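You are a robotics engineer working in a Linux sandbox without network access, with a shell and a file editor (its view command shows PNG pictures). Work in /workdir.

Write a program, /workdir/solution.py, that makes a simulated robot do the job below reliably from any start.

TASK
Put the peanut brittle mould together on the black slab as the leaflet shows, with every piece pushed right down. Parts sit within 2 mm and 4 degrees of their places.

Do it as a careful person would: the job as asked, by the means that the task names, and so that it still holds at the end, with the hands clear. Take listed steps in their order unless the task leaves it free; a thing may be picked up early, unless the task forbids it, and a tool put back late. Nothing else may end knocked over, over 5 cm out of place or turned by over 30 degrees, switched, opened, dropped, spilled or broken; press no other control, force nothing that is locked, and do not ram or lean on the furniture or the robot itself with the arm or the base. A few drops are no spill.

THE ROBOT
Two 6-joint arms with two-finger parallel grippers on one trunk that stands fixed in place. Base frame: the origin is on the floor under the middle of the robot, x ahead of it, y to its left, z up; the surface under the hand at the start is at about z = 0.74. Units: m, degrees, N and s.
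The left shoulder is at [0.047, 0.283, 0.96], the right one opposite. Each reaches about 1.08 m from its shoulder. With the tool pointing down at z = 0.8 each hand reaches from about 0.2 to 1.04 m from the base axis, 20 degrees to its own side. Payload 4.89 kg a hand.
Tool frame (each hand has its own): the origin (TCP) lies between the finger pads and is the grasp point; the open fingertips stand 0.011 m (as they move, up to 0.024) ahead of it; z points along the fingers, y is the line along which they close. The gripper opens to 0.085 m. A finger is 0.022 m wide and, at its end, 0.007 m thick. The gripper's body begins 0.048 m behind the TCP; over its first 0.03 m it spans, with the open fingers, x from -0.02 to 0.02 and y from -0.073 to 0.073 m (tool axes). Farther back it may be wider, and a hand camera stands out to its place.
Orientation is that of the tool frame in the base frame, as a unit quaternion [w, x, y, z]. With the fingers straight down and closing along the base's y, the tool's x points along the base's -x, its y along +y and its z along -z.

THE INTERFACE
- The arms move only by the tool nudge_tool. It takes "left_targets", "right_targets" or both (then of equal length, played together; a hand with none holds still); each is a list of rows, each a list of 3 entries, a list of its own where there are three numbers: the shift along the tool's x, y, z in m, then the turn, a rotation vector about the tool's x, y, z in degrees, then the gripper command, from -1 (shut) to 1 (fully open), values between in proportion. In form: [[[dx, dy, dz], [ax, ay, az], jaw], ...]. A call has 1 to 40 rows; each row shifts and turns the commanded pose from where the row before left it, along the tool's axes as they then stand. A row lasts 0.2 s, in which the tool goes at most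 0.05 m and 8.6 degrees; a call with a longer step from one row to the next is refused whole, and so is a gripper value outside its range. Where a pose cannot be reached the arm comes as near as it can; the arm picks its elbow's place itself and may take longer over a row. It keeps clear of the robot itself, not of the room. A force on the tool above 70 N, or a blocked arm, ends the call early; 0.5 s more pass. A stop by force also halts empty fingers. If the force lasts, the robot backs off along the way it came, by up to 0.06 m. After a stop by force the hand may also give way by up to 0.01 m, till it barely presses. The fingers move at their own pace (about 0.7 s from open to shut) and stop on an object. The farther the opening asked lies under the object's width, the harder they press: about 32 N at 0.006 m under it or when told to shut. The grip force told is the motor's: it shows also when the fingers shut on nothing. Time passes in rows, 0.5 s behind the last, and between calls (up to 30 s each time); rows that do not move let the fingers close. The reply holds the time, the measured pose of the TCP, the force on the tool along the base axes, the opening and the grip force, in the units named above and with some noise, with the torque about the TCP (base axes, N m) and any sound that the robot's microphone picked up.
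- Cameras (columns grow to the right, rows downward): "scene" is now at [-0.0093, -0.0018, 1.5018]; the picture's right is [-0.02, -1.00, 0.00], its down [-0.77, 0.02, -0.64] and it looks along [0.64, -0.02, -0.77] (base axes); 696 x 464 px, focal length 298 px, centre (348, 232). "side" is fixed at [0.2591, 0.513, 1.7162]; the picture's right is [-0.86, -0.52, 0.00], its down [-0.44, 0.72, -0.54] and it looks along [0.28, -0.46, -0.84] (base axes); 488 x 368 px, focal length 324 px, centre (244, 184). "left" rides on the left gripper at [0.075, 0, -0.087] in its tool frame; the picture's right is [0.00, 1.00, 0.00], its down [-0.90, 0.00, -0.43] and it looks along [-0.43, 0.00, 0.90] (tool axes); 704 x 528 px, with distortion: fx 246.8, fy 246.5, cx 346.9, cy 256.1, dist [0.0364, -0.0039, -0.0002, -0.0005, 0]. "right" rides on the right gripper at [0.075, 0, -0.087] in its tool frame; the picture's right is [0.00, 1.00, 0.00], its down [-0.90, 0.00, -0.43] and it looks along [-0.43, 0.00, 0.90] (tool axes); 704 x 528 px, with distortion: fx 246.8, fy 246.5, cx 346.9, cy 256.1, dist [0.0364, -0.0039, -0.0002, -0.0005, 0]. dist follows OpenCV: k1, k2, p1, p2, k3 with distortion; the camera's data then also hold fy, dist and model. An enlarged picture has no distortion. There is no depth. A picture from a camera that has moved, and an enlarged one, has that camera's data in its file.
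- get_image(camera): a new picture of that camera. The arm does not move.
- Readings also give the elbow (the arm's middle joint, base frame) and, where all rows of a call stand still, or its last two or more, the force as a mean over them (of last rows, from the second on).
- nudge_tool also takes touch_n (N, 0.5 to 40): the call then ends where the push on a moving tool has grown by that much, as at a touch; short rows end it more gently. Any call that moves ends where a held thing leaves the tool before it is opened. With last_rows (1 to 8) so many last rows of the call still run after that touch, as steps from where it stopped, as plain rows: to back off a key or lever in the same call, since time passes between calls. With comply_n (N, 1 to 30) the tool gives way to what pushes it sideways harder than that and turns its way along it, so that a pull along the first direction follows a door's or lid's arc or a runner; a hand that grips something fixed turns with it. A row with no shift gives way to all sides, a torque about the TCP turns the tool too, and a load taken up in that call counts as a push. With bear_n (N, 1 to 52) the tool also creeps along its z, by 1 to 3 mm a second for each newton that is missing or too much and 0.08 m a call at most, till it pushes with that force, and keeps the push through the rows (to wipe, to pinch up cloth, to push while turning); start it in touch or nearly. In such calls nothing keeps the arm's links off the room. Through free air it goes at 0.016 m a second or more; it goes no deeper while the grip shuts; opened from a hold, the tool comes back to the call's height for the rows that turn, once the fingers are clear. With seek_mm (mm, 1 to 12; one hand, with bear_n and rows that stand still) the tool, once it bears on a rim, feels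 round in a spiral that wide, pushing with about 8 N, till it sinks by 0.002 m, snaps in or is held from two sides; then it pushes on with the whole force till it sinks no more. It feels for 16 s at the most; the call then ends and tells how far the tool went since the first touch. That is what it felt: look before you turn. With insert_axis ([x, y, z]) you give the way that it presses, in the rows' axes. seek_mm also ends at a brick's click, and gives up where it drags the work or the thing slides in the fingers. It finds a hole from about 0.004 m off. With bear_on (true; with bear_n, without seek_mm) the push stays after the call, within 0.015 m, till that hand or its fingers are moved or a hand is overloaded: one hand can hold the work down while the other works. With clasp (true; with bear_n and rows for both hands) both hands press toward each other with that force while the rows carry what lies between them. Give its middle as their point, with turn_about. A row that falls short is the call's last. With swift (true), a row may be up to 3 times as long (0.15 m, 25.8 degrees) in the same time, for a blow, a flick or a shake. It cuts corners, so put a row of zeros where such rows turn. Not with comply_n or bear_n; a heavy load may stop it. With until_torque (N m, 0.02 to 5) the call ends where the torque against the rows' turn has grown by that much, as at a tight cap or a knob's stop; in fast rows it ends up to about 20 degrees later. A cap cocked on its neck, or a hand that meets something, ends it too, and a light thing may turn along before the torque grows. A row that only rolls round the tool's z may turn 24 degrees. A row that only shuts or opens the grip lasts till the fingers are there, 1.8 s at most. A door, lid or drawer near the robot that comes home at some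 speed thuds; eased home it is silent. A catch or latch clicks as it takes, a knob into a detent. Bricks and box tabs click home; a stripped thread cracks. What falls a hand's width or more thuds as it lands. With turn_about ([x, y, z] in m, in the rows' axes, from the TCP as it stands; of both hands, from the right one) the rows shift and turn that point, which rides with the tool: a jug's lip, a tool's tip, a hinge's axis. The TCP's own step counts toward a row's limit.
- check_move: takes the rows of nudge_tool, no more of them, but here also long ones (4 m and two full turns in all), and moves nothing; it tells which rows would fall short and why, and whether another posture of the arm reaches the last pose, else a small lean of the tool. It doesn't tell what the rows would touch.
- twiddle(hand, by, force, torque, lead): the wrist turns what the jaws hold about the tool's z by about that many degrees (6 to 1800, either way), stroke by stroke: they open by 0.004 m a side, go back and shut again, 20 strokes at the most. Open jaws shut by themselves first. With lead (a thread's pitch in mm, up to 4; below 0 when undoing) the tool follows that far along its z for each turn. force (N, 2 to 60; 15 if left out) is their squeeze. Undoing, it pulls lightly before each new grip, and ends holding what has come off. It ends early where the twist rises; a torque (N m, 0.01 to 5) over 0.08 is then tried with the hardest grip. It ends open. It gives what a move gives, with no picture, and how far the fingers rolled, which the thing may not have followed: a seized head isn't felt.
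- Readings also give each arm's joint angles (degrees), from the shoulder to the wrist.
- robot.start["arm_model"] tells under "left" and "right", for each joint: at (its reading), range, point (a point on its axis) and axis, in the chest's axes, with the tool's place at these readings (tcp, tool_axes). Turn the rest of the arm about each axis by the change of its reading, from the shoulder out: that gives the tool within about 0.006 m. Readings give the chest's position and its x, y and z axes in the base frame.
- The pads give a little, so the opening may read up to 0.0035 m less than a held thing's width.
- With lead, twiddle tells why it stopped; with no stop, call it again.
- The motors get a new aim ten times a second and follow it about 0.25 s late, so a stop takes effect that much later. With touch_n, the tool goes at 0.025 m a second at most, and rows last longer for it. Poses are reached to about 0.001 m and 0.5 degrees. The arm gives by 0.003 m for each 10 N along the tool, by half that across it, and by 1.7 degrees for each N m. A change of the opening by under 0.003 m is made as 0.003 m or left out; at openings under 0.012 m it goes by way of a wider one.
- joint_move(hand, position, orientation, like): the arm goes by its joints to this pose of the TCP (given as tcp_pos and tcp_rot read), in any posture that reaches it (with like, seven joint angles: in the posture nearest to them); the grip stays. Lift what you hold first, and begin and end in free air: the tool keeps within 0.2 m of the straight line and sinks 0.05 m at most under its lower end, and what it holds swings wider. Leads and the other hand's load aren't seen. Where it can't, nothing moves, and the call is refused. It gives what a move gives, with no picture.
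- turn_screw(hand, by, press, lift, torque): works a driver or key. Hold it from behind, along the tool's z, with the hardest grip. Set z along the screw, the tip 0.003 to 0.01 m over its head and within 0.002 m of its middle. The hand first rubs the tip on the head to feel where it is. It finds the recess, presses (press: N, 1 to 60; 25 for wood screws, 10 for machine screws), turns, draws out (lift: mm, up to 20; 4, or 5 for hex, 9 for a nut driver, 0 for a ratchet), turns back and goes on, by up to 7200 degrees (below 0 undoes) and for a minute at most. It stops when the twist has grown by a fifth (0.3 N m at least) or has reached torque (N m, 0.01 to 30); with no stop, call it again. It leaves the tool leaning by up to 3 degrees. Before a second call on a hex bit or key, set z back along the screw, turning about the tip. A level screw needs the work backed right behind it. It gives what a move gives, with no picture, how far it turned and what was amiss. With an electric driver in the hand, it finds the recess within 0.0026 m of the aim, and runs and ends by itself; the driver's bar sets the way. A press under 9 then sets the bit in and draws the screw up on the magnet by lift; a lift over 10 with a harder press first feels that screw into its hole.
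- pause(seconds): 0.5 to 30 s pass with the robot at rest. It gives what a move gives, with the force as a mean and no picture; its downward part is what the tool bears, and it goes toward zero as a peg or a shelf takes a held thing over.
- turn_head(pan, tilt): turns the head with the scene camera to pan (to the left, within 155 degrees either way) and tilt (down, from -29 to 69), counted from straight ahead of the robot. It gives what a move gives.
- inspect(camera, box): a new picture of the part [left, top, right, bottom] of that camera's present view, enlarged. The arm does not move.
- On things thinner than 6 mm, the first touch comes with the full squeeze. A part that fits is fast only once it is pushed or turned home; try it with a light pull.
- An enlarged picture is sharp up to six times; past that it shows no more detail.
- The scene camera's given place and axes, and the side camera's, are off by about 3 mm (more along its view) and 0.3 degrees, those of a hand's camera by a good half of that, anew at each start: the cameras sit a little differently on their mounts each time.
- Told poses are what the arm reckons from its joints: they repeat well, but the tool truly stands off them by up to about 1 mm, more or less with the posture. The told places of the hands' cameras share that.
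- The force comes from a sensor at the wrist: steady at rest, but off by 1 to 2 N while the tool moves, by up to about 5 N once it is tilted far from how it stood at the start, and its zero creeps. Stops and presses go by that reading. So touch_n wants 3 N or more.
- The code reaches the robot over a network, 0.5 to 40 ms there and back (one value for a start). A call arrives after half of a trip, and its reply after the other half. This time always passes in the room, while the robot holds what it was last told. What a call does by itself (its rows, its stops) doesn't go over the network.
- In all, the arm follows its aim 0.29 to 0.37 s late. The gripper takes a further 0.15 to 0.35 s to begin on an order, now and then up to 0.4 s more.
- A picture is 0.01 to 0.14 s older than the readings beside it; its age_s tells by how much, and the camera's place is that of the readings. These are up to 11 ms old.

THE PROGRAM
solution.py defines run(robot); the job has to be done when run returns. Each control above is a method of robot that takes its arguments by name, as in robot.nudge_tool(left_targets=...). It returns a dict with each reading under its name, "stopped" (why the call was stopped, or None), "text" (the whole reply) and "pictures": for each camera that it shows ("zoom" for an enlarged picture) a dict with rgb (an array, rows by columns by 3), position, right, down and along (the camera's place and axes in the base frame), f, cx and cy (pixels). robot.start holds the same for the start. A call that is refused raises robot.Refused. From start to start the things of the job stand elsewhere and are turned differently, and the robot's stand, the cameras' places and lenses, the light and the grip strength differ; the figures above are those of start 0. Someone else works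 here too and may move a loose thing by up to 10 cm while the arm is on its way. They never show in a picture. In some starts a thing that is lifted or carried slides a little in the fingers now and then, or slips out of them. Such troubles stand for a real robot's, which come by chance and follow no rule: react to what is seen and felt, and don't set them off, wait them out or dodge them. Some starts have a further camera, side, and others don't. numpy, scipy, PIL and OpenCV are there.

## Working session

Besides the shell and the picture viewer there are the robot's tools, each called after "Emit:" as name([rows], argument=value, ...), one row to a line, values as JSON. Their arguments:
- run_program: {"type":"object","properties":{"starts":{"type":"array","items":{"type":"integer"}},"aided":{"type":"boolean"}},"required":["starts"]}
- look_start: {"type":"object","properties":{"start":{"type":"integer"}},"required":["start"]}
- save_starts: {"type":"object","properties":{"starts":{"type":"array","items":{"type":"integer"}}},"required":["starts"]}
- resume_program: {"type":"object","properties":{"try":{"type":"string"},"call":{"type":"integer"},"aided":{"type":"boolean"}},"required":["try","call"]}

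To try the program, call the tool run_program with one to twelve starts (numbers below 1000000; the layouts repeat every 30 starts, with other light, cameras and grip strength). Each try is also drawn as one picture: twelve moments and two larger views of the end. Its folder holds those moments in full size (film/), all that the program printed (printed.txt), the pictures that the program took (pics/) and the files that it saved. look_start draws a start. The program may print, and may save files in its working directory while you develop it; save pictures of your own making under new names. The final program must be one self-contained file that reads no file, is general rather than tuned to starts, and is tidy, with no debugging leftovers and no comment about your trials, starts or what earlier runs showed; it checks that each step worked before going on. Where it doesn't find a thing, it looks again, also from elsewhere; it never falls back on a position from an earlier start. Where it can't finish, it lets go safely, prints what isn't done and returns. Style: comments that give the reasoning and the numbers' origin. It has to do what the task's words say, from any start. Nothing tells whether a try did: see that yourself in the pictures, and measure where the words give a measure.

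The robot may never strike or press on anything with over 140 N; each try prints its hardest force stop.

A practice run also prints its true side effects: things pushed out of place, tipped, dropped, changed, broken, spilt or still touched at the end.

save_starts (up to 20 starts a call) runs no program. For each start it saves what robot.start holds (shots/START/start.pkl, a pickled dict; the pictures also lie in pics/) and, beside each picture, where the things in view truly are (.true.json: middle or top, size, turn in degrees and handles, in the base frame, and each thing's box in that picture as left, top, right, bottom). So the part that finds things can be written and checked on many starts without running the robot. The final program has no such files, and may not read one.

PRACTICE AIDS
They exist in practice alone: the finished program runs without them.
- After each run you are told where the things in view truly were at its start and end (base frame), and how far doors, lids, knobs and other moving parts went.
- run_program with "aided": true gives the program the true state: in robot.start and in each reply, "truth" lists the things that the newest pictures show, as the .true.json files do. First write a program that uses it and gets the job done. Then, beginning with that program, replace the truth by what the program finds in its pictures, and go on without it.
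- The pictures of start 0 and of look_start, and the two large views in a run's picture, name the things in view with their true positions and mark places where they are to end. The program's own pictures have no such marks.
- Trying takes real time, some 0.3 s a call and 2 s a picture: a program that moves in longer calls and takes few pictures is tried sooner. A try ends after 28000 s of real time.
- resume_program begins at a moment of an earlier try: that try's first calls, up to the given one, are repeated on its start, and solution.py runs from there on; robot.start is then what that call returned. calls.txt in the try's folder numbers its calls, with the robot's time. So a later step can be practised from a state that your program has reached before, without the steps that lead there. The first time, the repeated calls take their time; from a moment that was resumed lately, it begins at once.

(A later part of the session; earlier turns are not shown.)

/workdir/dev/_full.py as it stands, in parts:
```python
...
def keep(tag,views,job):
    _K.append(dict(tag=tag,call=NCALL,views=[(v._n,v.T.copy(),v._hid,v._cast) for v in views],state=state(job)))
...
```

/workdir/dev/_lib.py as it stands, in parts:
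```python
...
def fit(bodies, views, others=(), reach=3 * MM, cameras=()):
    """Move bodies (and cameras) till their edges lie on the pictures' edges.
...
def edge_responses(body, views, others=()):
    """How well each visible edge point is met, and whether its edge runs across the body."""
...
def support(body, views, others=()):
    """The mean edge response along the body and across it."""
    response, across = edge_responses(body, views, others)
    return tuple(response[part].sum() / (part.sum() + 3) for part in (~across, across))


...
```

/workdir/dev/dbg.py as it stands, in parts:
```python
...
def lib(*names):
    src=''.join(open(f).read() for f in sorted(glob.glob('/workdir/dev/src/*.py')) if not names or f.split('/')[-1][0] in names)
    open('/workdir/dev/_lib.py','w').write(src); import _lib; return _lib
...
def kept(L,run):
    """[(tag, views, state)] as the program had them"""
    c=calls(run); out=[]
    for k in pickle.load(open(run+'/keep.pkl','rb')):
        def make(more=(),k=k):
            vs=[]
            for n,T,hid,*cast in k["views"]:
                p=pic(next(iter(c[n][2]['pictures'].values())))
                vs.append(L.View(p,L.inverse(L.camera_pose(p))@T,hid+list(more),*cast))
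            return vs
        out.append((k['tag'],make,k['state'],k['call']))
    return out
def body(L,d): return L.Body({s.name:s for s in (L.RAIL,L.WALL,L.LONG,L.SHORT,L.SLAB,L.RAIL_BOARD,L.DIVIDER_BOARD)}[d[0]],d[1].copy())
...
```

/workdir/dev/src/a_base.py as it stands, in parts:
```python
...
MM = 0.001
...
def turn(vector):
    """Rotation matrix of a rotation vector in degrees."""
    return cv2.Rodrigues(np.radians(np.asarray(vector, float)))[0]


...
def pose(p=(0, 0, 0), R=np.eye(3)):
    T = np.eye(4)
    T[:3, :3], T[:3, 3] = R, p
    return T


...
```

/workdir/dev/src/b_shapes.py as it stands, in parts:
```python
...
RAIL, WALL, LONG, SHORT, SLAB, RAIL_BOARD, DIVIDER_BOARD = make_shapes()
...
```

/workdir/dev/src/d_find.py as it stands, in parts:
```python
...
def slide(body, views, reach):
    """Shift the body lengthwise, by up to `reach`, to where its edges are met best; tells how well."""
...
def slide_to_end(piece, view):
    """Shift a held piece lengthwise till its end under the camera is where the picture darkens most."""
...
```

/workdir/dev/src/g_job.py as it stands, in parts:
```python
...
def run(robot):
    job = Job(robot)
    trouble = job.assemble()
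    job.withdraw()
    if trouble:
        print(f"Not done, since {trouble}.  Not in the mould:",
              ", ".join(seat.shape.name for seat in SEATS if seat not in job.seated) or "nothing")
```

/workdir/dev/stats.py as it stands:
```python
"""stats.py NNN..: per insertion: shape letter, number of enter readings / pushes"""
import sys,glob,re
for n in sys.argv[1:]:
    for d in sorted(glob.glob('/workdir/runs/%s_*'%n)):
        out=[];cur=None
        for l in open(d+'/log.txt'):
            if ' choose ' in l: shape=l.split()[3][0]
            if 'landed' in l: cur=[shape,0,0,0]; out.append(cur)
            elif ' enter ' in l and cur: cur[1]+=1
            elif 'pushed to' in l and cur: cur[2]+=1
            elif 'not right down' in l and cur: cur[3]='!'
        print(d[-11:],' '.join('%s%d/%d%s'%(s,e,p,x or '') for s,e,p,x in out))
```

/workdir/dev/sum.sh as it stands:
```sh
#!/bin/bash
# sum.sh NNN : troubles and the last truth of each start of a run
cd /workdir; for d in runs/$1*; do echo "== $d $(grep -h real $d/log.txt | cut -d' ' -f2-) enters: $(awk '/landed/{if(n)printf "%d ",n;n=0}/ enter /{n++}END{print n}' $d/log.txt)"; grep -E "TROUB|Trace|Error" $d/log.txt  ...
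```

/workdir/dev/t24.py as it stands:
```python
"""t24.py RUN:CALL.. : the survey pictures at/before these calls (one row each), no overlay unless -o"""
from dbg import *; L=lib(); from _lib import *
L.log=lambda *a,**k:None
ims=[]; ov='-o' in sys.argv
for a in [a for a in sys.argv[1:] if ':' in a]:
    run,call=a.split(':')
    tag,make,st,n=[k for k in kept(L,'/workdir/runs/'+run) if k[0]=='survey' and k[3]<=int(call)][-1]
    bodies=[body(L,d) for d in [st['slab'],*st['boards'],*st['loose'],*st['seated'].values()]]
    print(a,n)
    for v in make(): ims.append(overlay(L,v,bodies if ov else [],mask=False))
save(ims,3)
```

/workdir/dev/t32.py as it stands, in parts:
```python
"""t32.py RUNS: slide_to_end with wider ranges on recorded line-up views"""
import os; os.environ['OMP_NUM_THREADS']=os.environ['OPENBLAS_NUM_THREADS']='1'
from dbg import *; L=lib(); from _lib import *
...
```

```bash
cd /workdir; dev/sum.sh 055 6 | cut -c1-220; python3 dev/stats.py 055; grep -vE "measure|found|camera|board" runs/055_start71/log.txt | cut -c1-170 | sed 's/  */ /g' | sed -n 18,90p
```

```text
== runs/055_start60 real 2327 cpu 41 sim 1274.3 enters: 1 1 1 1 2 2 1 1 1 2 1
[31] TROUBLE a rail slipped out of the fingers
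[267] TROUBLE a long divider slipped out of the fingers
TRUE [0.605, 0.045] r0(-1 0 0 t0) r1(-0 -0 0 t0) e2(0 1 0 t0) e3(-0 0 0 t0) l4(-0 0 0 t1) l5(0 -0 0 t2) s6(-0 1 0 t0) s7(-0 1 0 t0) s8(-1 0 0 t1) s9(0 0 0 t0) s10(0 -0 0 t0)
== runs/055_start61 real 2924 cpu 43 sim 1408.7 enters: 1 1 1 1 2 2 1 1 1 1 1
[343] TROUBLE a short divider slipped out of the fingers
TRUE [0.564, 0.096] r0(0 0 0 t0) r1(-0 -0 0 t0) e2(0 1 0 t0) e3(-0 -0 0 t1) l4(1 0 0 t0) l5(0 -0 0 t1) s6(-0 1 0 t0) s7(-0 1 0 t0) s8(0 -0 0 t0) s9(0 0 0 t0) s10(0 0 0 t0)
== runs/055_start62 real 2167 cpu 40 sim 1191.2 enters: 1 1 1 1 2 2 1 1 1 1 1
TRUE [0.611, 0.121] r0(0 0 0 t0) r1(-0 -1 0 t0) e2(0 1 0 t0) e3(-0 0 0 t0) l4(-0 -0 0 t0) l5(-1 -0 0 t1) s6(-0 0 0 t0) s7(-0 1 0 t0) s8(0 -0 0 t0) s9(-0 0 0 t0) s10(-0 1 0 t0)
== runs/055_start63 real 2812 cpu 44 sim 1393.6 enters: 1 1 1 1 2 2 1 1 2 1 1
[332] TROUBLE a short divider slipped out of the fingers
TRUE [0.746, 0.131] r0(0 0 0 t0) r1(-0 -0 0 t0) e2(0 0 0 t2) e3(-1 -0 0 t0) l4(0 0 0 t0) l5(0 1 0 t1) s6(-0 1 0 t0) s7(-0 0 0 t1) s8(0 1 0 t0) s9(0 1 0 t0) s10(0 0 0 t0)
== runs/055_start64 real 2202 cpu 45 sim 1261.5 enters: 1 1 1 1 2 2 1 1 1 1 1
TRUE [0.598, -0.035] r0(-0 0 0 t0) r1(0 -0 0 t180) e2(0 0 0 t0) e3(-0 1 0 t1) l4(-0 1 0 t1) l5(0 1 0 t1) s6(-0 1 0 t0) s7(-0 0 0 t0) s8(-0 1 0 t1) s9(-0 1 0 t0) s10(-0 1 0 t0)
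== runs/055_start65 real 2259 cpu 40 sim 1234.8 enters: 1 1 1 1 2 2 1 1 1 1 1
[258] TROUBLE a long divider slipped out of the fingers
[349] TROUBLE a short divider slipped out of the fingers
TRUE [0.641, -0.012] r0(-1 0 0 t0) r1(-0 -0 0 t0) e2(0 -1 0 t0) e3(-1 1 0 t0) l4(-1 0 0 t1) l5(-0 -0 0 t1) s6(-0 -1 0 t0) s7(-0 -1 0 t0) s8(0 -0 0 t0) s9(0 -0 0 t0) s10(-1 -0 0 t1)
== runs/055_start66 real 2835 cpu 48 sim 1472.6 enters: 1 1 1 1 1 2 1 1 1 1 1
[139] TROUBLE a end wall slipped out of the fingers
[412] TROUBLE a short divider slipped out of the fingers
TRUE [0.606, 0.079] r0(0 0 0 t0) r1(-0 -0 0 t0) e2(0 -0 0 t0) e3(-0 0 0 t0) l4(1 0 0 t1) l5(0 -0 0 t0) s6(-0 0 0 t1) s7(-0 1 0 t1) s8(0 -0 0 t0) s9(0 0 0 t1) s10(0 -0 0 t0)
== runs/055_start67 real 2326 cpu 48 sim 1256.2 enters: 1 1 1 1 2 2 1 1 1 2 1
[27] TROUBLE the rail is not where it was
TRUE [0.641, 0.133] r0(-1 0 0 t0) r1(-0 -0 0 t0) e2(-1 0 1 t1) e3(-1 0 0 t0) l4(-1 0 0 t1) l5(-1 0 0 t1) s6(-1 0 0 t0) s7(-1 1 0 t0) s8(-1 0 0 t0) s9(-1 0 0 t0) s10(-1 -0 0 t1)
== runs/055_start68 real 2318 cpu 37 sim 1237.2 enters: 1 1 1 1 3 2 1 1 1 1 1
TRUE [0.599, 0.092] r0(0 -0 0 t0) r1(-0 0 0 t0) e2(1 0 0 t1) e3(-1 -0 0 t1) l4(0 -0 0 t0) l5(-0 0 0 t1) s6(0 0 0 t0) s7(0 0 0 t0) s8(0 1 0 t0) s9(0 1 0 t0) s10(0 1 0 t1)
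== runs/055_start69 real 2131 cpu 40 sim 1173.5 enters: 1 1 1 1 2 1 1 1 1 1 1
[32] TROUBLE a rail slipped out of the fingers
TRUE [0.603, 0.083] r0(-0 0 0 t0) r1(0 1 0 t0) e2(1 0 0 t0) e3(-1 -0 0 t2) l4(-0 0 0 t0) l5(0 1 0 t0) s6(-0 0 0 t0) s7(-0 0 0 t0) s8(-0 1 0 t0) s9(0 1 0 t0) s10(-1 1 0 t0)
== runs/055_start70 real 2444 cpu 36 sim 1260.8 enters: 1 1 1 1 2 2 1 1 1 1 1
TRUE [0.599, 0.094] r0(0 0 0 t0) r1(-0 -0 0 t0) e2(0 -0 0 t2) e3(-0 0 0 t0) l4(-0 0 0 t0) l5(0 -0 0 t1) s6(-0 0 0 t1) s7(-0 1 0 t0) s8(0 -0 0 t0) s9(0 0 0 t0) s10(0 -0 0 t0)
== runs/055_start71 real 1059 cpu 51 sim 783.6 enters: 4 1 10 8
[27] TROUBLE the rail is not where it was
[132] TROUBLE the right arm did not get there: stopped in row 5 (right hand): the held thing left the tool; the commanded pose is 
[186] TROUBLE the end wall is not right down
[248] TROUBLE the end wall does not come free
[274] TROUBLE the end wall does not come free
[312] TROUBLE no way for the left arm to [0.67 0.21 0.84]
TRUE [0.653, 0.099] r0(1 0 0 t0) r1(0 0 0 t0) e2(-2 -2 23 t4) e3(-2 -17 -9 t90)
055_start60 r1/1 r1/1 e1/3 e1/1 l2/1 l2/1 s1/1 s1/1 s1/2 s2/1 s1/1
055_start61 r1/1 r1/1 e1/1 e1/3 l2/1 l2/1 s1/1 s1/1 s1/1 s1/1 s1/1
055_start62 r1/1 r1/1 e1/1 e1/3 l2/1 l2/1 s1/1 s1/1 s1/1 s1/1 s1/1
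055_start63 r1/1 r1/1 e1/3 e1/1 l2/1 l2/2 s1/1 s1/3 s2/1 s1/3 s1/3
055_start64 r1/1 r1/1 e1/3 e1/1 l2/1 l2/1 s1/1 s1/1 s1/1 s1/1 s1/1
055_start65 r1/1 r1/1 e1/2 e1/1 l2/1 l2/1 s1/1 s1/1 s1/1 s1/1 s1/2
055_start66 r1/1 r1/1 e1/2 e1/1 l1/1 l2/1 s1/1 s1/1 s1/1 s1/3 s1/3
055_start67 r1/1 r1/1 e1/3 e1/1 l2/1 l2/1 s1/1 s1/1 s1/2 s2/1 s1/1
055_start68 r1/1 r1/1 e1/3 e1/1 l3/1 l2/1 s1/1 s1/1 s1/1 s1/1 s1/1
055_start69 r1/1 r1/1 e1/1 e1/1 l2/1 l1/1 s1/1 s1/1 s1/1 s1/1 s1/1
055_start70 r1/1 r1/1 e1/1 e1/1 l2/1 l2/1 s1/1 s1/2 s1/1 s1/1 s1/1
055_start71 r4/3 r1/1 e10/3 e8/3!
[58] pushed to 3.5 [-1.9, 7.6, 15.2] true [0, 28] 
[59] pushed to 3.3 [-2.0, 7.3, 14.8] true [0, 28] 
[65] pressed 0 -0.8 -0.8
[68] mould [0.89 0.88] r(0.5 0.0|0.62)
[68] TRUE [0.653, 0.099] r0(1 0 0 t0)
[68] choose left rail [678.2 416.8 762. ] yaw -178.37 pitch -0.07 roll -179.85 cost 8.5 hold [ 0. 0. -19.] [0. 0. 1.] 0.036 False
[75] shut 0.02 [0.0006 0.0006 0.0185]
[76] weight [0.1 0. 1.5]
[78] line up: arm [-0.07 -1.1 -0.13] [-0.04 0. -0.01] met 0.73
[78] in hand [0.12 1. 0.86] [-0. -0.01 -0.06] [0.77 0.68]
[81] landed [ 6.8 -0.1 -19.9] [0.08 0.16 0.12] true [20, 48] 
[85] enter [ 0.3 -0.3 2.4] [-0.3 -0.1 -0.8] -0.7 true [18, 46] 
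[86] pushed to -0.5 [-1.1, -2.0, 8.6] true [0, 28] 
[91] STOP t 218.2 stopped in row 9 (left hand): the force on the tool passed its limit at 70 N (the readings are from after the 
[91] pressed 1 -0.7 -0.3
[94] mould [0.86 0.87] r(0.4 0.0|0.63) r(0.5 0.0|0.80)
[94] TRUE [0.653, 0.099] r0(1 0 0 t0) r1(0 0 0 t0)
[94] choose right end wall [ 748.7 -245.7 755.4] yaw -82.84 pitch -0.61 roll 1.12 cost 4.1 hold [ 0. 0. 19.] [ 0. 0. -1.] 0.026 False
[102] shut 0.0099 [-0.0002 -0.0004 0.0185]
[103] weight [ 0.1 -0. 0.9]
[105] line up: arm [-1.57 -1.48 -0.27] [-0.01 0.02 0.1 ] met 0.67
[105] in hand [-0.03 -0.03 -1.01] [ 0. 0.01 -0.03] [0.81 0.53]
[108] landed [ -0.6 6.4 -27.3] [-0.36 -0.09 -0.14] true [28, 56] 
[112] enter [-0.7 -0.1 0.9] [ 0.8 -0.3 -3.5] -4.1 true [26, 56] 
[113] enter [ 1.6 -0.3 1.4] [ 0.7 -0.9 -4. ] -4.2 true [25, 56] 
[114] enter [ 2.3 -1. 1.2] [-2.6 -1.8 -4.2] -3.1 true [26, 56] 
[115] enter [ 1.6 -0.8 1.4] [ 0.3 -0.8 -2.9] -5.4 true [25, 56] 
[116] enter [-0.4 -0.9 1.7] [ 0.2 -0.8 -2.8] -2.6 true [25, 56] 
[117] enter [-1.6 -0.6 1.9] [ 3.2 -0.6 -2.5] -3.8 true [25, 56] 
[118] enter [-3.2 -1.1 2. ] [ 3.7 -0.3 -3. ] -1.7 true [25, 56] g2:29 
[119] enter [-1.7 -1.4 1.9] [-0.6 0. -2.5] -2.6 true [25, 56] 
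[120] enter [-0.9 -1.8 2.2] [-3.5 0.8 -3. ] -1.2 true [24, 56] 
[121] enter [ 0.7 -1.7 2.1] [-4.5 0.9 -1.3] 2.9 true [24, 56] 
[126] pushed to 7.3 [0.3, -1.3, 21.6] true [19, 56] 
[127] pushed to 7.2 [-1.3, -2.8, 22.1] true [19, 56] 
[128] pushed to 7.0 [-1.6, -3.5, 22.5] true [19, 56] 
[135] choose right end wall [ 541.6 -415.8 744.7] yaw 15.59 pitch 0.34 roll 90.06 cost 11.0 hold [-46. 21. 0.] [ 0. -1. 0.] 0.044 False
[142] shut 0.0281 [-0.0459 -0.0002 0.0205]
[143] weight [0. 0.2 1. ]
[143] hand over right [0. 1. 0.] -0.046 yaws -180 0
[151] shut 0.0099 [0.0004 0.0003 0.0189]
[156] line up: arm [ 0.52 -1.23 -0.83] [-0.14 0.08 -0.05] met 0.63
[156] in hand [-1. 0.33 1.13] [-0. -0.04 -0.05] [0.71 0.34]
[159] landed [ 0. 6. -26.5] [-0.14 -0.22 -0.03] true [28, 56] e5:56 
[163] enter [-0.1 0.1 1. ] [ 0.7 -0. -2.6] -3.0 true [26, 56] e5:56 
[164] enter [ 1.9 -0.5 1.2] [ 0.8 -1.6 -3.8] -2.6 true [26, 56] e5:56 
[165] enter [ 3.4 -1. 0.8] [-3. -1.6 -3.7] 1.6 true [26, 56] e5:56 
[166] enter [ 1.8 -0.8 1.2] [ 0.2 -1.3 -2. ] -2.6 true [26, 56] e5:56 
[167] enter [-0.2 -1.4 1.4] [-0.1 -0.5 -2.8] -1.9 true [26, 56] e5:56 
[168] enter [-2.2 -1.1 1.3] [ 0.1 -0.2 -2.6] -2.6 true [26, 56] e5:56 
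[169] enter [-3.8 -1.1 2. ] [-0.6 -2. -2.7] -2.4 true [24, 56] e5:56 
[170] enter [-3.3 -0.8 1.9] [-3.4 -0.1 -0.7] -1.2 true [24, 56] e5:56 
[171] pushed to 5.6 [-1.6, 2.5, 22.3] true [20, 56] e4:56 
[172] pushed to 5.5 [-1.9, 3.2, 21.4] true [20, 56] e4:56 
[173] pushed to 5.4 [-2.1, 3.0, 21.7] true [20, 57] e4:56 
[181] pressed 3 1.2 -5.9
[185] pressed 3 -5.9 -5.4
[186] TROUBLE the end wall is not right down
[191] slab slab [654.9 99.4 749. ] yaw -90.25 pitch 0.00 roll -0.00 [0.87 0.69]
[197] mould [0.83 0.81] r(0.3 0.0|0.57) r(0.6 0.0|0.71) e(4.4 0.0|0.29)
[197] TRUE [0.653, 0.099] r0(1 0 0 t0) r1(0 0 0 t0) e2(-2 -2 23 t4) e3(-2 -17 -9 t90)
[200] pressed 2 23.4 23.4
[203] pressed 2 23.4 20.3
[206] pressed 2 20.1 19.8
[210] pressed 2 24.9 24.9
[213] pressed 2 25.1 25.2
[216] pressed 2 25.0 25.0
[220] pressed 2 14.8 7.8
[223] pressed 2 7.6 7.6
[226] pressed 2 7.6 7.5
[233] choose left end wall [655.5 210.5 786.2] yaw -178.07 pitch -12.76 roll 0.31 cost 1.6 hold [ 0. 0. 19.] [ 0. 0. -1.] 0.026 False
[241] shut 0.0099 [0.0004 0.0002 0.0193]
[243] hold 1 right [246] sank 0.1 [ 2.8 -1.4 -44.1] 2
```

View /workdir/runs/055_start71/film.png

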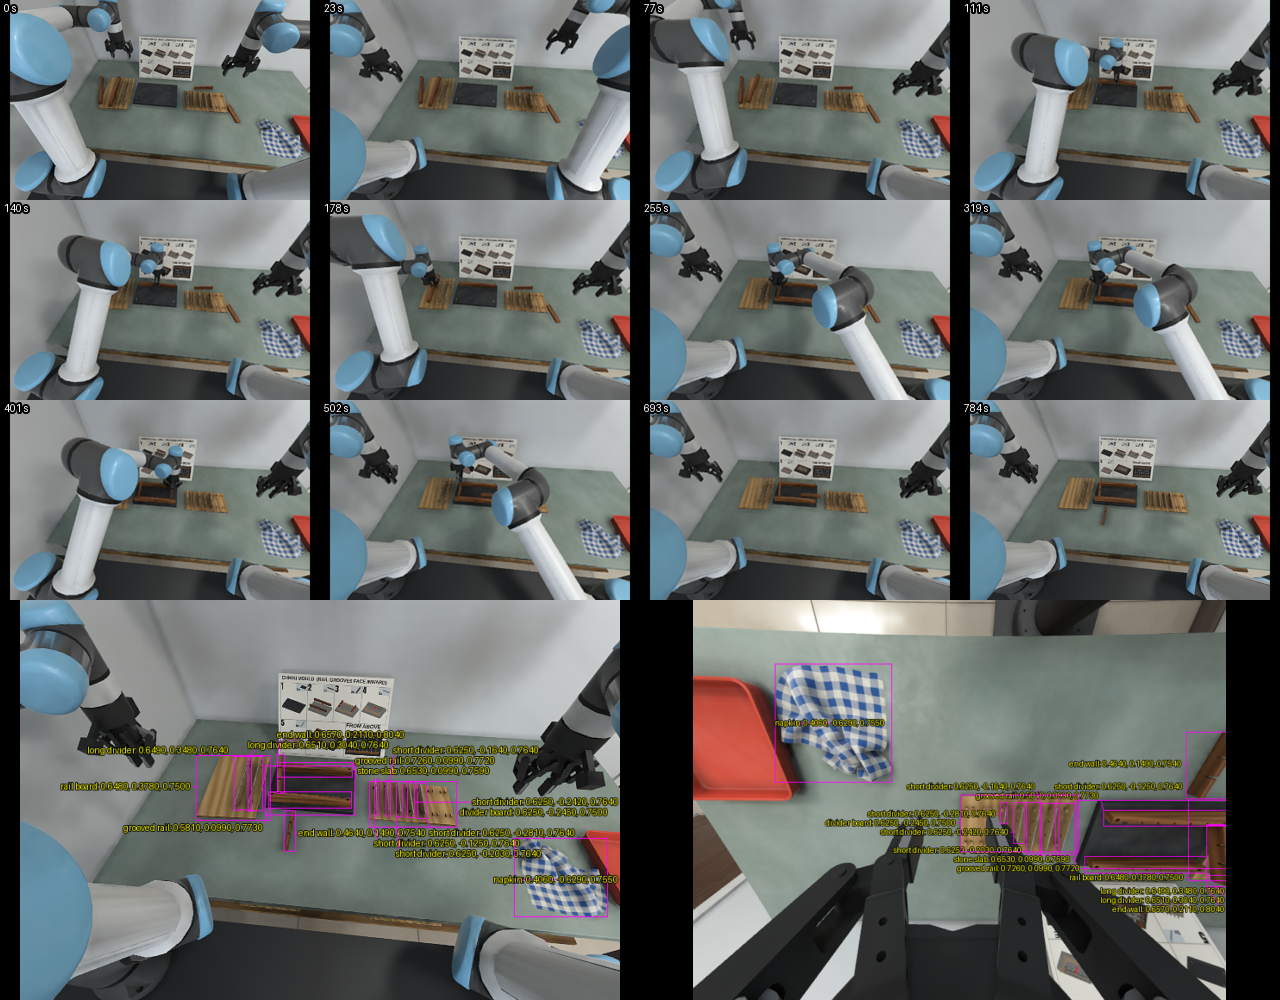

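```bash
cd /workdir; sed -n 1,45p runs/055_start71/log.txt | cut -c1-170 | sed 's/  */ /g' | grep -vE "short|camera"; grep -vE "measure|camera|board" runs/055_start71/log.txt | cut -c1-170 | sed 's/  */ /g' | tail -32; cd dev; python3 t24.py 055_start71:37 -o
```

```text
[5] slab slab [653.9 101. 749. ] yaw -90.26 pitch -0.00 roll -0.00 [0.84 0.61]
[7] room 0.175 0.58
[10] slab slab [654.9 99.8 749. ] yaw -90.23 pitch 0.00 roll -0.00 [0.88 0.8 ]
[16] board rail board [ 611.5 -254.9 745. ] yaw 179.93 pitch -0.00 roll 0.00 [0.33 0.36]
[16] board divider board [ 626.8 -244.6 745. ] yaw -90.07 pitch 0.00 roll 0.00 [0.77 0.75]
[16] found end wall [ 748.7 -245.7 755.4] yaw -82.84 pitch -0.61 roll 1.12 8.6
[16] found end wall [ 541.6 -415.8 744.7] yaw 15.59 pitch 0.34 roll 90.06 7.6
[23] board rail board [647.8 379.8 745. ] yaw -87.48 pitch -0.00 roll 0.00 [0.75 0.73]
[23] found rail [647. 397.7 762. ] yaw 2.54 pitch 0.11 roll 0.11 8.6
[23] found long divider [651.2 305.2 761.2] yaw 2.58 pitch 0.06 roll -0.15 7.2
[23] found rail [654.2 505.8 759. ] yaw 18.77 pitch -2.31 roll 174.27 6.0
[23] choose left rail [647. 397.7 762. ] yaw 2.54 pitch 0.11 roll 0.11 cost 3.4 hold [ 0. 0. 19.] [ 0. 0. -1.] 0.036 False
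[25] measure [25] rail [647.4 397.5 762.8] yaw 2.51 pitch -0.05 roll 0.02 moved [ 0.4 -0.2 0.8] [0.66 0.52 0.95]
[27] measure [27] rail [647.4 395.8 762.8] yaw 1.53 pitch -0.08 roll 0.06 moved [-0. -1.7 -0.1] [0.22 0.03 0. ]
[27] TROUBLE the rail is not where it was
[36] gone long divider [651.9 305.3 761.3] yaw 2.46 pitch -0.18 roll -0.46 0.0
[36] found rail [678.2 416.8 762. ] yaw -178.37 pitch -0.07 roll -179.85 8.9
[36] found long divider [649.5 349.6 761.8] yaw -177.43 pitch -0.33 roll -0.10 5.5
[36] found long divider [651.6 305.3 761.4] yaw -177.52 pitch 0.10 roll -179.58 4.2
[36] found long divider [648.5 308.6 770.4] yaw 2.53 pitch 0.15 roll -0.37 3.4
[36] choose left rail [654.6 505.8 758.8] yaw 18.70 pitch -2.17 roll 173.30 cost 4.5 hold [ 0. 0. -19.] [0. 0. 1.] 0.036 False
[38] measure [38] rail [653.6 505.8 759.3] yaw 18.65 pitch -2.60 roll 173.22 moved [-0.9 -0.2 -0.5] [0.59 0.32 0.95]
[40] measure [40] rail [654.1 505.9 759.5] yaw 18.67 pitch -2.58 roll 173.19 moved [ 0.5 0.1 -0.1] [0.58 0.25 0.95]
[43] shut 0.02 [ 0.0006 -0.0006 0.0183]
[44] weight [-0.6 -0.1 1.3]
[46] line up: arm [-0.55 -0.44 -2. ] [ 0.03 -0.04 0.03] met 0.64
[46] in hand [ 4.82 -1.19 0.86] [ 0. -0.05 0.04] [0.61 0.01]
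[49] landed [ 5.1 0.4 -17.2] [ 0.04 -0.37 0.08] true [16, 44] 
[53] enter [ 2.5 0.3 -1.9] [ 1.4 -2.3 -8.8] -0.9 true [18, 46] 
[54] enter [ 2.5 0.1 -1.8] [-0.5 0.4 -8.5] -0.0 true [18, 46] 
[55] enter [ 3.5 0. -0.1] [-0.8 -0.6 -5.1] -0.3 true [16, 44] 
[56] enter [ 3.8 -0.1 3.8] [-6.8 3.2 3.4] 0.8 true [11, 42] 
[57] pushed to 3.5 [-2.2, 7.5, 14.8] true [0, 28] 
[58] pushed to 3.5 [-1.9, 7.6, 15.2] true [0, 28] 
[59] pushed to 3.3 [-2.0, 7.3, 14.8] true [0, 28] 
[65] pressed 0 -0.8 -0.8
[68] mould [0.89 0.88] r(0.5 0.0|0.62)
[68] TRUE [0.653, 0.099] r0(1 0 0 t0)
[260] found end wall [654.7 212. 798. ] yaw 2.72 pitch 24.34 roll -0.88 7.9
[260] found long divider [653.1 306.3 761.2] yaw -177.53 pitch 0.03 roll -0.15 5.6
[260] choose left end wall [654.7 212. 798. ] yaw 2.72 pitch 24.34 roll -0.88 cost 6.9 hold [ 0. 0. 19.] [ 0. 0. -1.] 0.026 False
[267] shut 0.0099 [-0.0005 0.0002 0.0186]
[269] hold 1 right [272] sank 0.3 [ 2.1 0.8 -44.2] 2
[273] STOP t 655.7 stopped in row 7 (right hand): the force on the tool passed its limit at 70 N (the readings are from after the
[273] weight [-1.4 -0.6 0.5]
[274] TROUBLE the end wall does not come free
[292] found end wall [658.6 212.3 801.8] yaw 3.15 pitch 24.84 roll -1.45 8.7
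[292] choose right end wall [636.4 -5.9 763.6] yaw 90.62 pitch 0.38 roll -89.94 cost 6.9 hold [ 46. -21. 0.] [0. 1. 0.] 0.044 False
[300] shut 0.0281 [-0.0457 -0.0003 0.0211]
[301] weight [ 0.1 -0.4 1.1]
[301] hand over right [-0. -1. -0.] 0.046 yaws -180 0
[309] shut 0.0099 [-0.0001 0.0005 0.0186]
[312] TROUBLE no way for the left arm to [0.67 0.21 0.84]
[314] TROUBLE no way for the left arm to [0.67 0.21 0.84]
[315] TROUBLE no way for the left arm to [0.67 0.21 0.84]
[316] TROUBLE no way for the left arm to [0.67 0.21 0.84]
[318] TROUBLE no way for the left arm to [0.67 0.21 0.84]
[319] TROUBLE no way for the left arm to [0.67 0.21 0.84]
[320] TROUBLE no way for the left arm to [0.67 0.21 0.84]
[322] TROUBLE no way for the left arm to [0.67 0.21 0.84]
[323] TROUBLE no way for the left arm to [0.67 0.21 0.84]
[324] TROUBLE no way for the left arm to [0.67 0.21 0.84]
[326] TROUBLE no way for the left arm to [0.67 0.21 0.84]
[327] TROUBLE no way for the left arm to [0.67 0.21 0.84]
[328] TROUBLE no way for the left arm to [0.67 0.21 0.84]
[330] TROUBLE no way for the left arm to [0.67 0.21 0.84]
[331] TROUBLE no way for the left arm to [0.67 0.21 0.84]
[332] TROUBLE no way for the left arm to [0.67 0.21 0.84]
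[336] set down [ 0. -0. 2.7]
[339] real 1059 cpu 51 sim 783.6
055_start71:37 36
```

```bash
cd /workdir/dev; cat > t33.py <<'E'
"""t33.py RUNS: right way round against flipped, on recorded line-up views"""
import os; os.environ['OMP_NUM_THREADS']=os.environ['OPENBLAS_NUM_THREADS']='1'
from dbg import *; L=lib(); from _lib import *
import multiprocessing as mp
cv2.setNumThreads(1); L.log=lambda *a,**k:None
def work(run):
    out=[]
    for tag,make,st,n in kept(L,run):
        if tag!='line_up': continue
        h=next(h for h in st['hands'].values() if h['held']); p=body(L,h['held']); v=make()[0]; r=[]
        T=h['pose']@h['grip']; end=h['grip'][0,3]+p.shape.half[0]
        for flip in (0,180):
            p.T=T@pose(R=turn((Z if p.shape is RAIL else X)*flip))
            if p.shape is RAIL: slide(p,[v],6*MM)
            fit([(p,(2 if p.shape is RAIL else .1,.7,1.5,.05,.3,.3))],[v],reach=1.5*MM)
            if p.shape is not RAIL and end<.1: slide_to_end(p,v)
            e,a=edge_responses(p,[v]); r+=[(e[a]-.2).sum(),(e[~a]-.5).sum(),support(p,[v])[1]]
        out.append((run[-11:],n,p.shape.name[0],*np.round(r,2)))
    return out
R=sum(mp.Pool(2).map(work,[r for a in sys.argv[1:] for r in sorted(glob.glob('/workdir/runs/'+a+'*')) if os.path.exists(r+'/keep.pkl')],1),[]); pickle.dump(R,open('/tmp/t33.pkl','wb'))
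for s in 'rels':
    A=np.array([r[3:] for r in R if r[2]==s]); print(s,len(A))
    for name,d in (('across',A[:,0]-A[:,3]),('along',A[:,1]-A[:,4]),('both',A[:,0]-A[:,3]+A[:,1]-A[:,4]),('support',A[:,2]-A[:,5])): print('   ',name,np.sort(d)[:6].round(2),np.median(d).round(2))
E
python3 t33.py 053 055
```

```text
r 47
    across [-19.17  13.19  16.42  16.51  16.94  17.03] 19.77
    along [-8.51  7.28  7.29  8.1   8.67  8.77] 11.02
    both [-27.68  25.91  25.94  26.39  26.54  26.99] 31.4
    support [-0.55  0.36  0.47  0.47  0.49  0.5 ] 0.58
e 46
    across [-1.24 -0.78 -0.37 -0.27  0.35  0.82] 3.47
    along [-1.26 -1.25 -1.16 -0.66 -0.53 -0.48] 0.04
    both [-1.34 -1.03 -0.91 -0.38 -0.22  0.16] 3.64
    support [-0.19 -0.16 -0.16 -0.14 -0.12 -0.12] 0.01
l 43
    across [-8.73 -5.98 -5.89 -1.11  0.14  0.2 ] 1.63
    along [-4.09 -1.11 -0.92 -0.79 -0.59  0.24] 3.27
    both [-4.54 -2.58 -0.79 -0.31 -0.09  0.99] 4.77
    support [-0.38 -0.27 -0.24  0.01  0.01  0.02] 0.18
s 103
    across [-5.84 -2.41 -2.24 -1.84 -1.45 -1.23] 4.15
    along [-3.85 -3.24 -2.42 -2.39 -2.27 -2.25] -0.44
    both [-5.34 -2.95 -2.12 -2.11 -1.56 -1.41] 3.57
    support [-0.13 -0.12 -0.11 -0.04 -0.01  0.02] 0.28
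```

View /workdir/pics/m0.png

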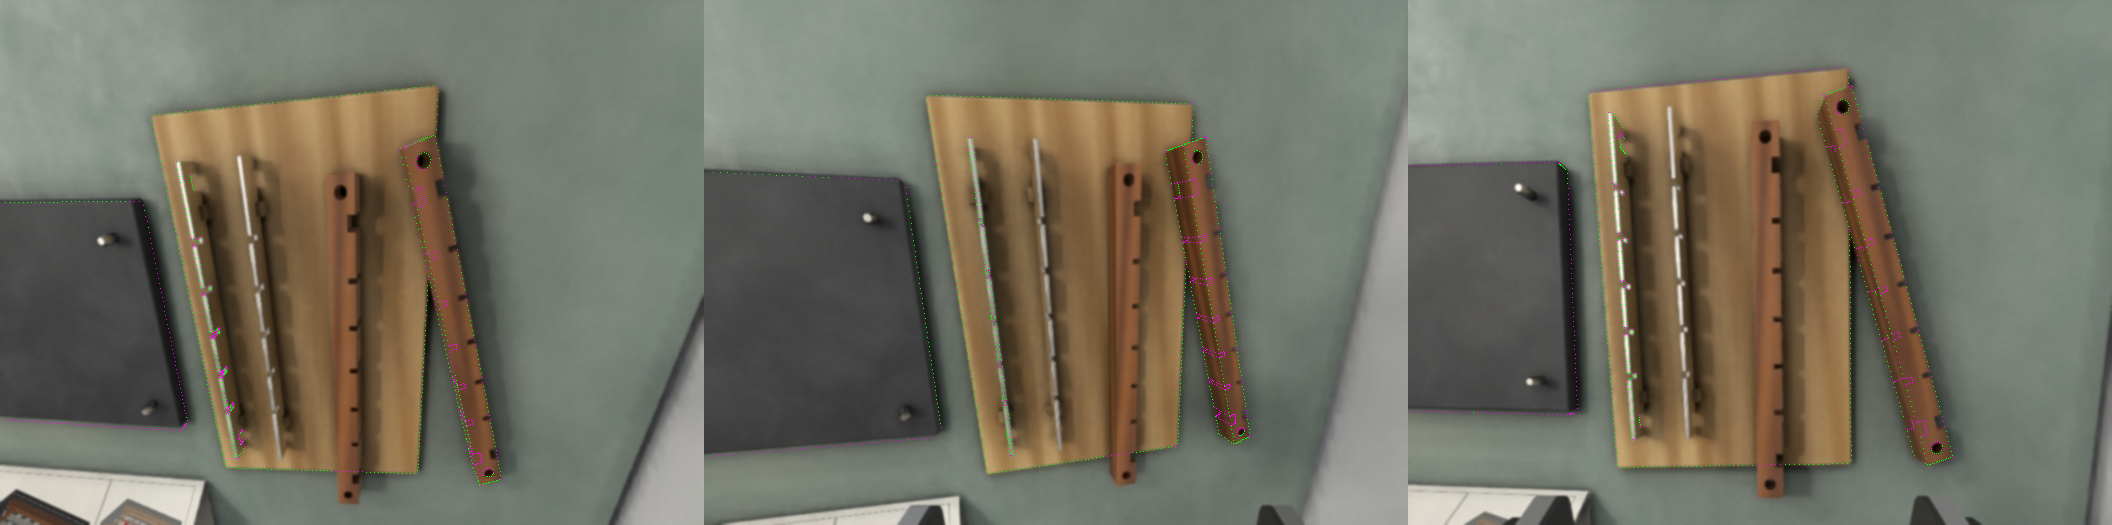

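```bash
cd /workdir; for d in runs/05[345]_*; do echo -n "${d: -11} "; awk '/^\[(16|23)\] +found (long|short) divider/{s=$0; sub(/.*divider \[ */,"",s); split(s,a,/[] ]+/); n[$1]++; z[$1]+=a[3]} END{for(k in n) printf "%s %.1f(%d) ",k,z[k]/n[k]-764,n[k]; print ""}' $d/log.txt; done | paste - - ; grep -h "camera" runs/055_start71/log.txt
```

```text
053_start30 [16] 1.2(5) [23] -764.0(2) 	053_start31 [16] -0.8(5) [23] -764.0(2) 
053_start32 [16] -0.5(5) [23] -764.0(2) 	053_start33 [16] 0.2(5) [23] -764.0(2) 
053_start34 [16] -0.4(4) [23] -764.0(2) 	053_start35 [16] 0.1(5) [23] -764.0(2) 
053_start36 [16] 0.4(5) [23] -764.0(3) 	053_start37 [16] -0.0(5) [23] -764.0(2) 
053_start38 [16] -0.9(5) [23] -764.0(2) 	053_start40 [16] -0.8(3) [23] -764.0(2) 
053_start42 [16] -1.2(5) [23] -764.0(2) 	053_start44 [16] -0.1(5) [23] -764.0(2) 
054_start30 [16] 0.9(5) [23] -764.0(2) 	054_start31 [16] -0.6(5) [23] -764.0(2) 
054_start33 [16] 0.3(5) [23] -764.0(2) 	054_start34 [16] -0.6(5) [23] -764.0(2) 
054_start36 [16] 0.4(5) [23] -764.0(2) 	054_start40 [16] -0.2(3) [23] -764.0(2) 
054_start42 [16] -0.9(5) [23] -764.0(2) 	054_start44 [16] 0.6(5) [23] -764.0(2) 
055_start60 [16] 1.1(5) [23] -764.0(2) 	055_start61 [16] -0.4(5) [23] -764.0(2) 
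055_start62 [16] 0.7(5) [23] -764.0(2) 	055_start63 [16] -0.6(5) [23] -764.0(2) 
055_start64 [16] -0.0(3) [23] -764.0(2) 	055_start65 [16] -0.5(5) [23] -764.0(2) 
055_start66 [16] -0.8(3) [23] -764.0(2) 	055_start67 [16] -0.7(5) [23] -764.0(2) 
055_start68 [16] -0.9(5) [23] -764.0(2) 	055_start69 [16] -0.5(5) [23] -764.0(2) 
055_start70 [16] 0.3(5) [23] -764.0(2) 	055_start71 [16] 0.1(5) [23] -764.0(1) 
[1] camera left [ 0.9 -0.3  0.3] [0.86 0.89]
[2] camera right [ 1.3 -2.9  0.1] [0.88 0.81]
```

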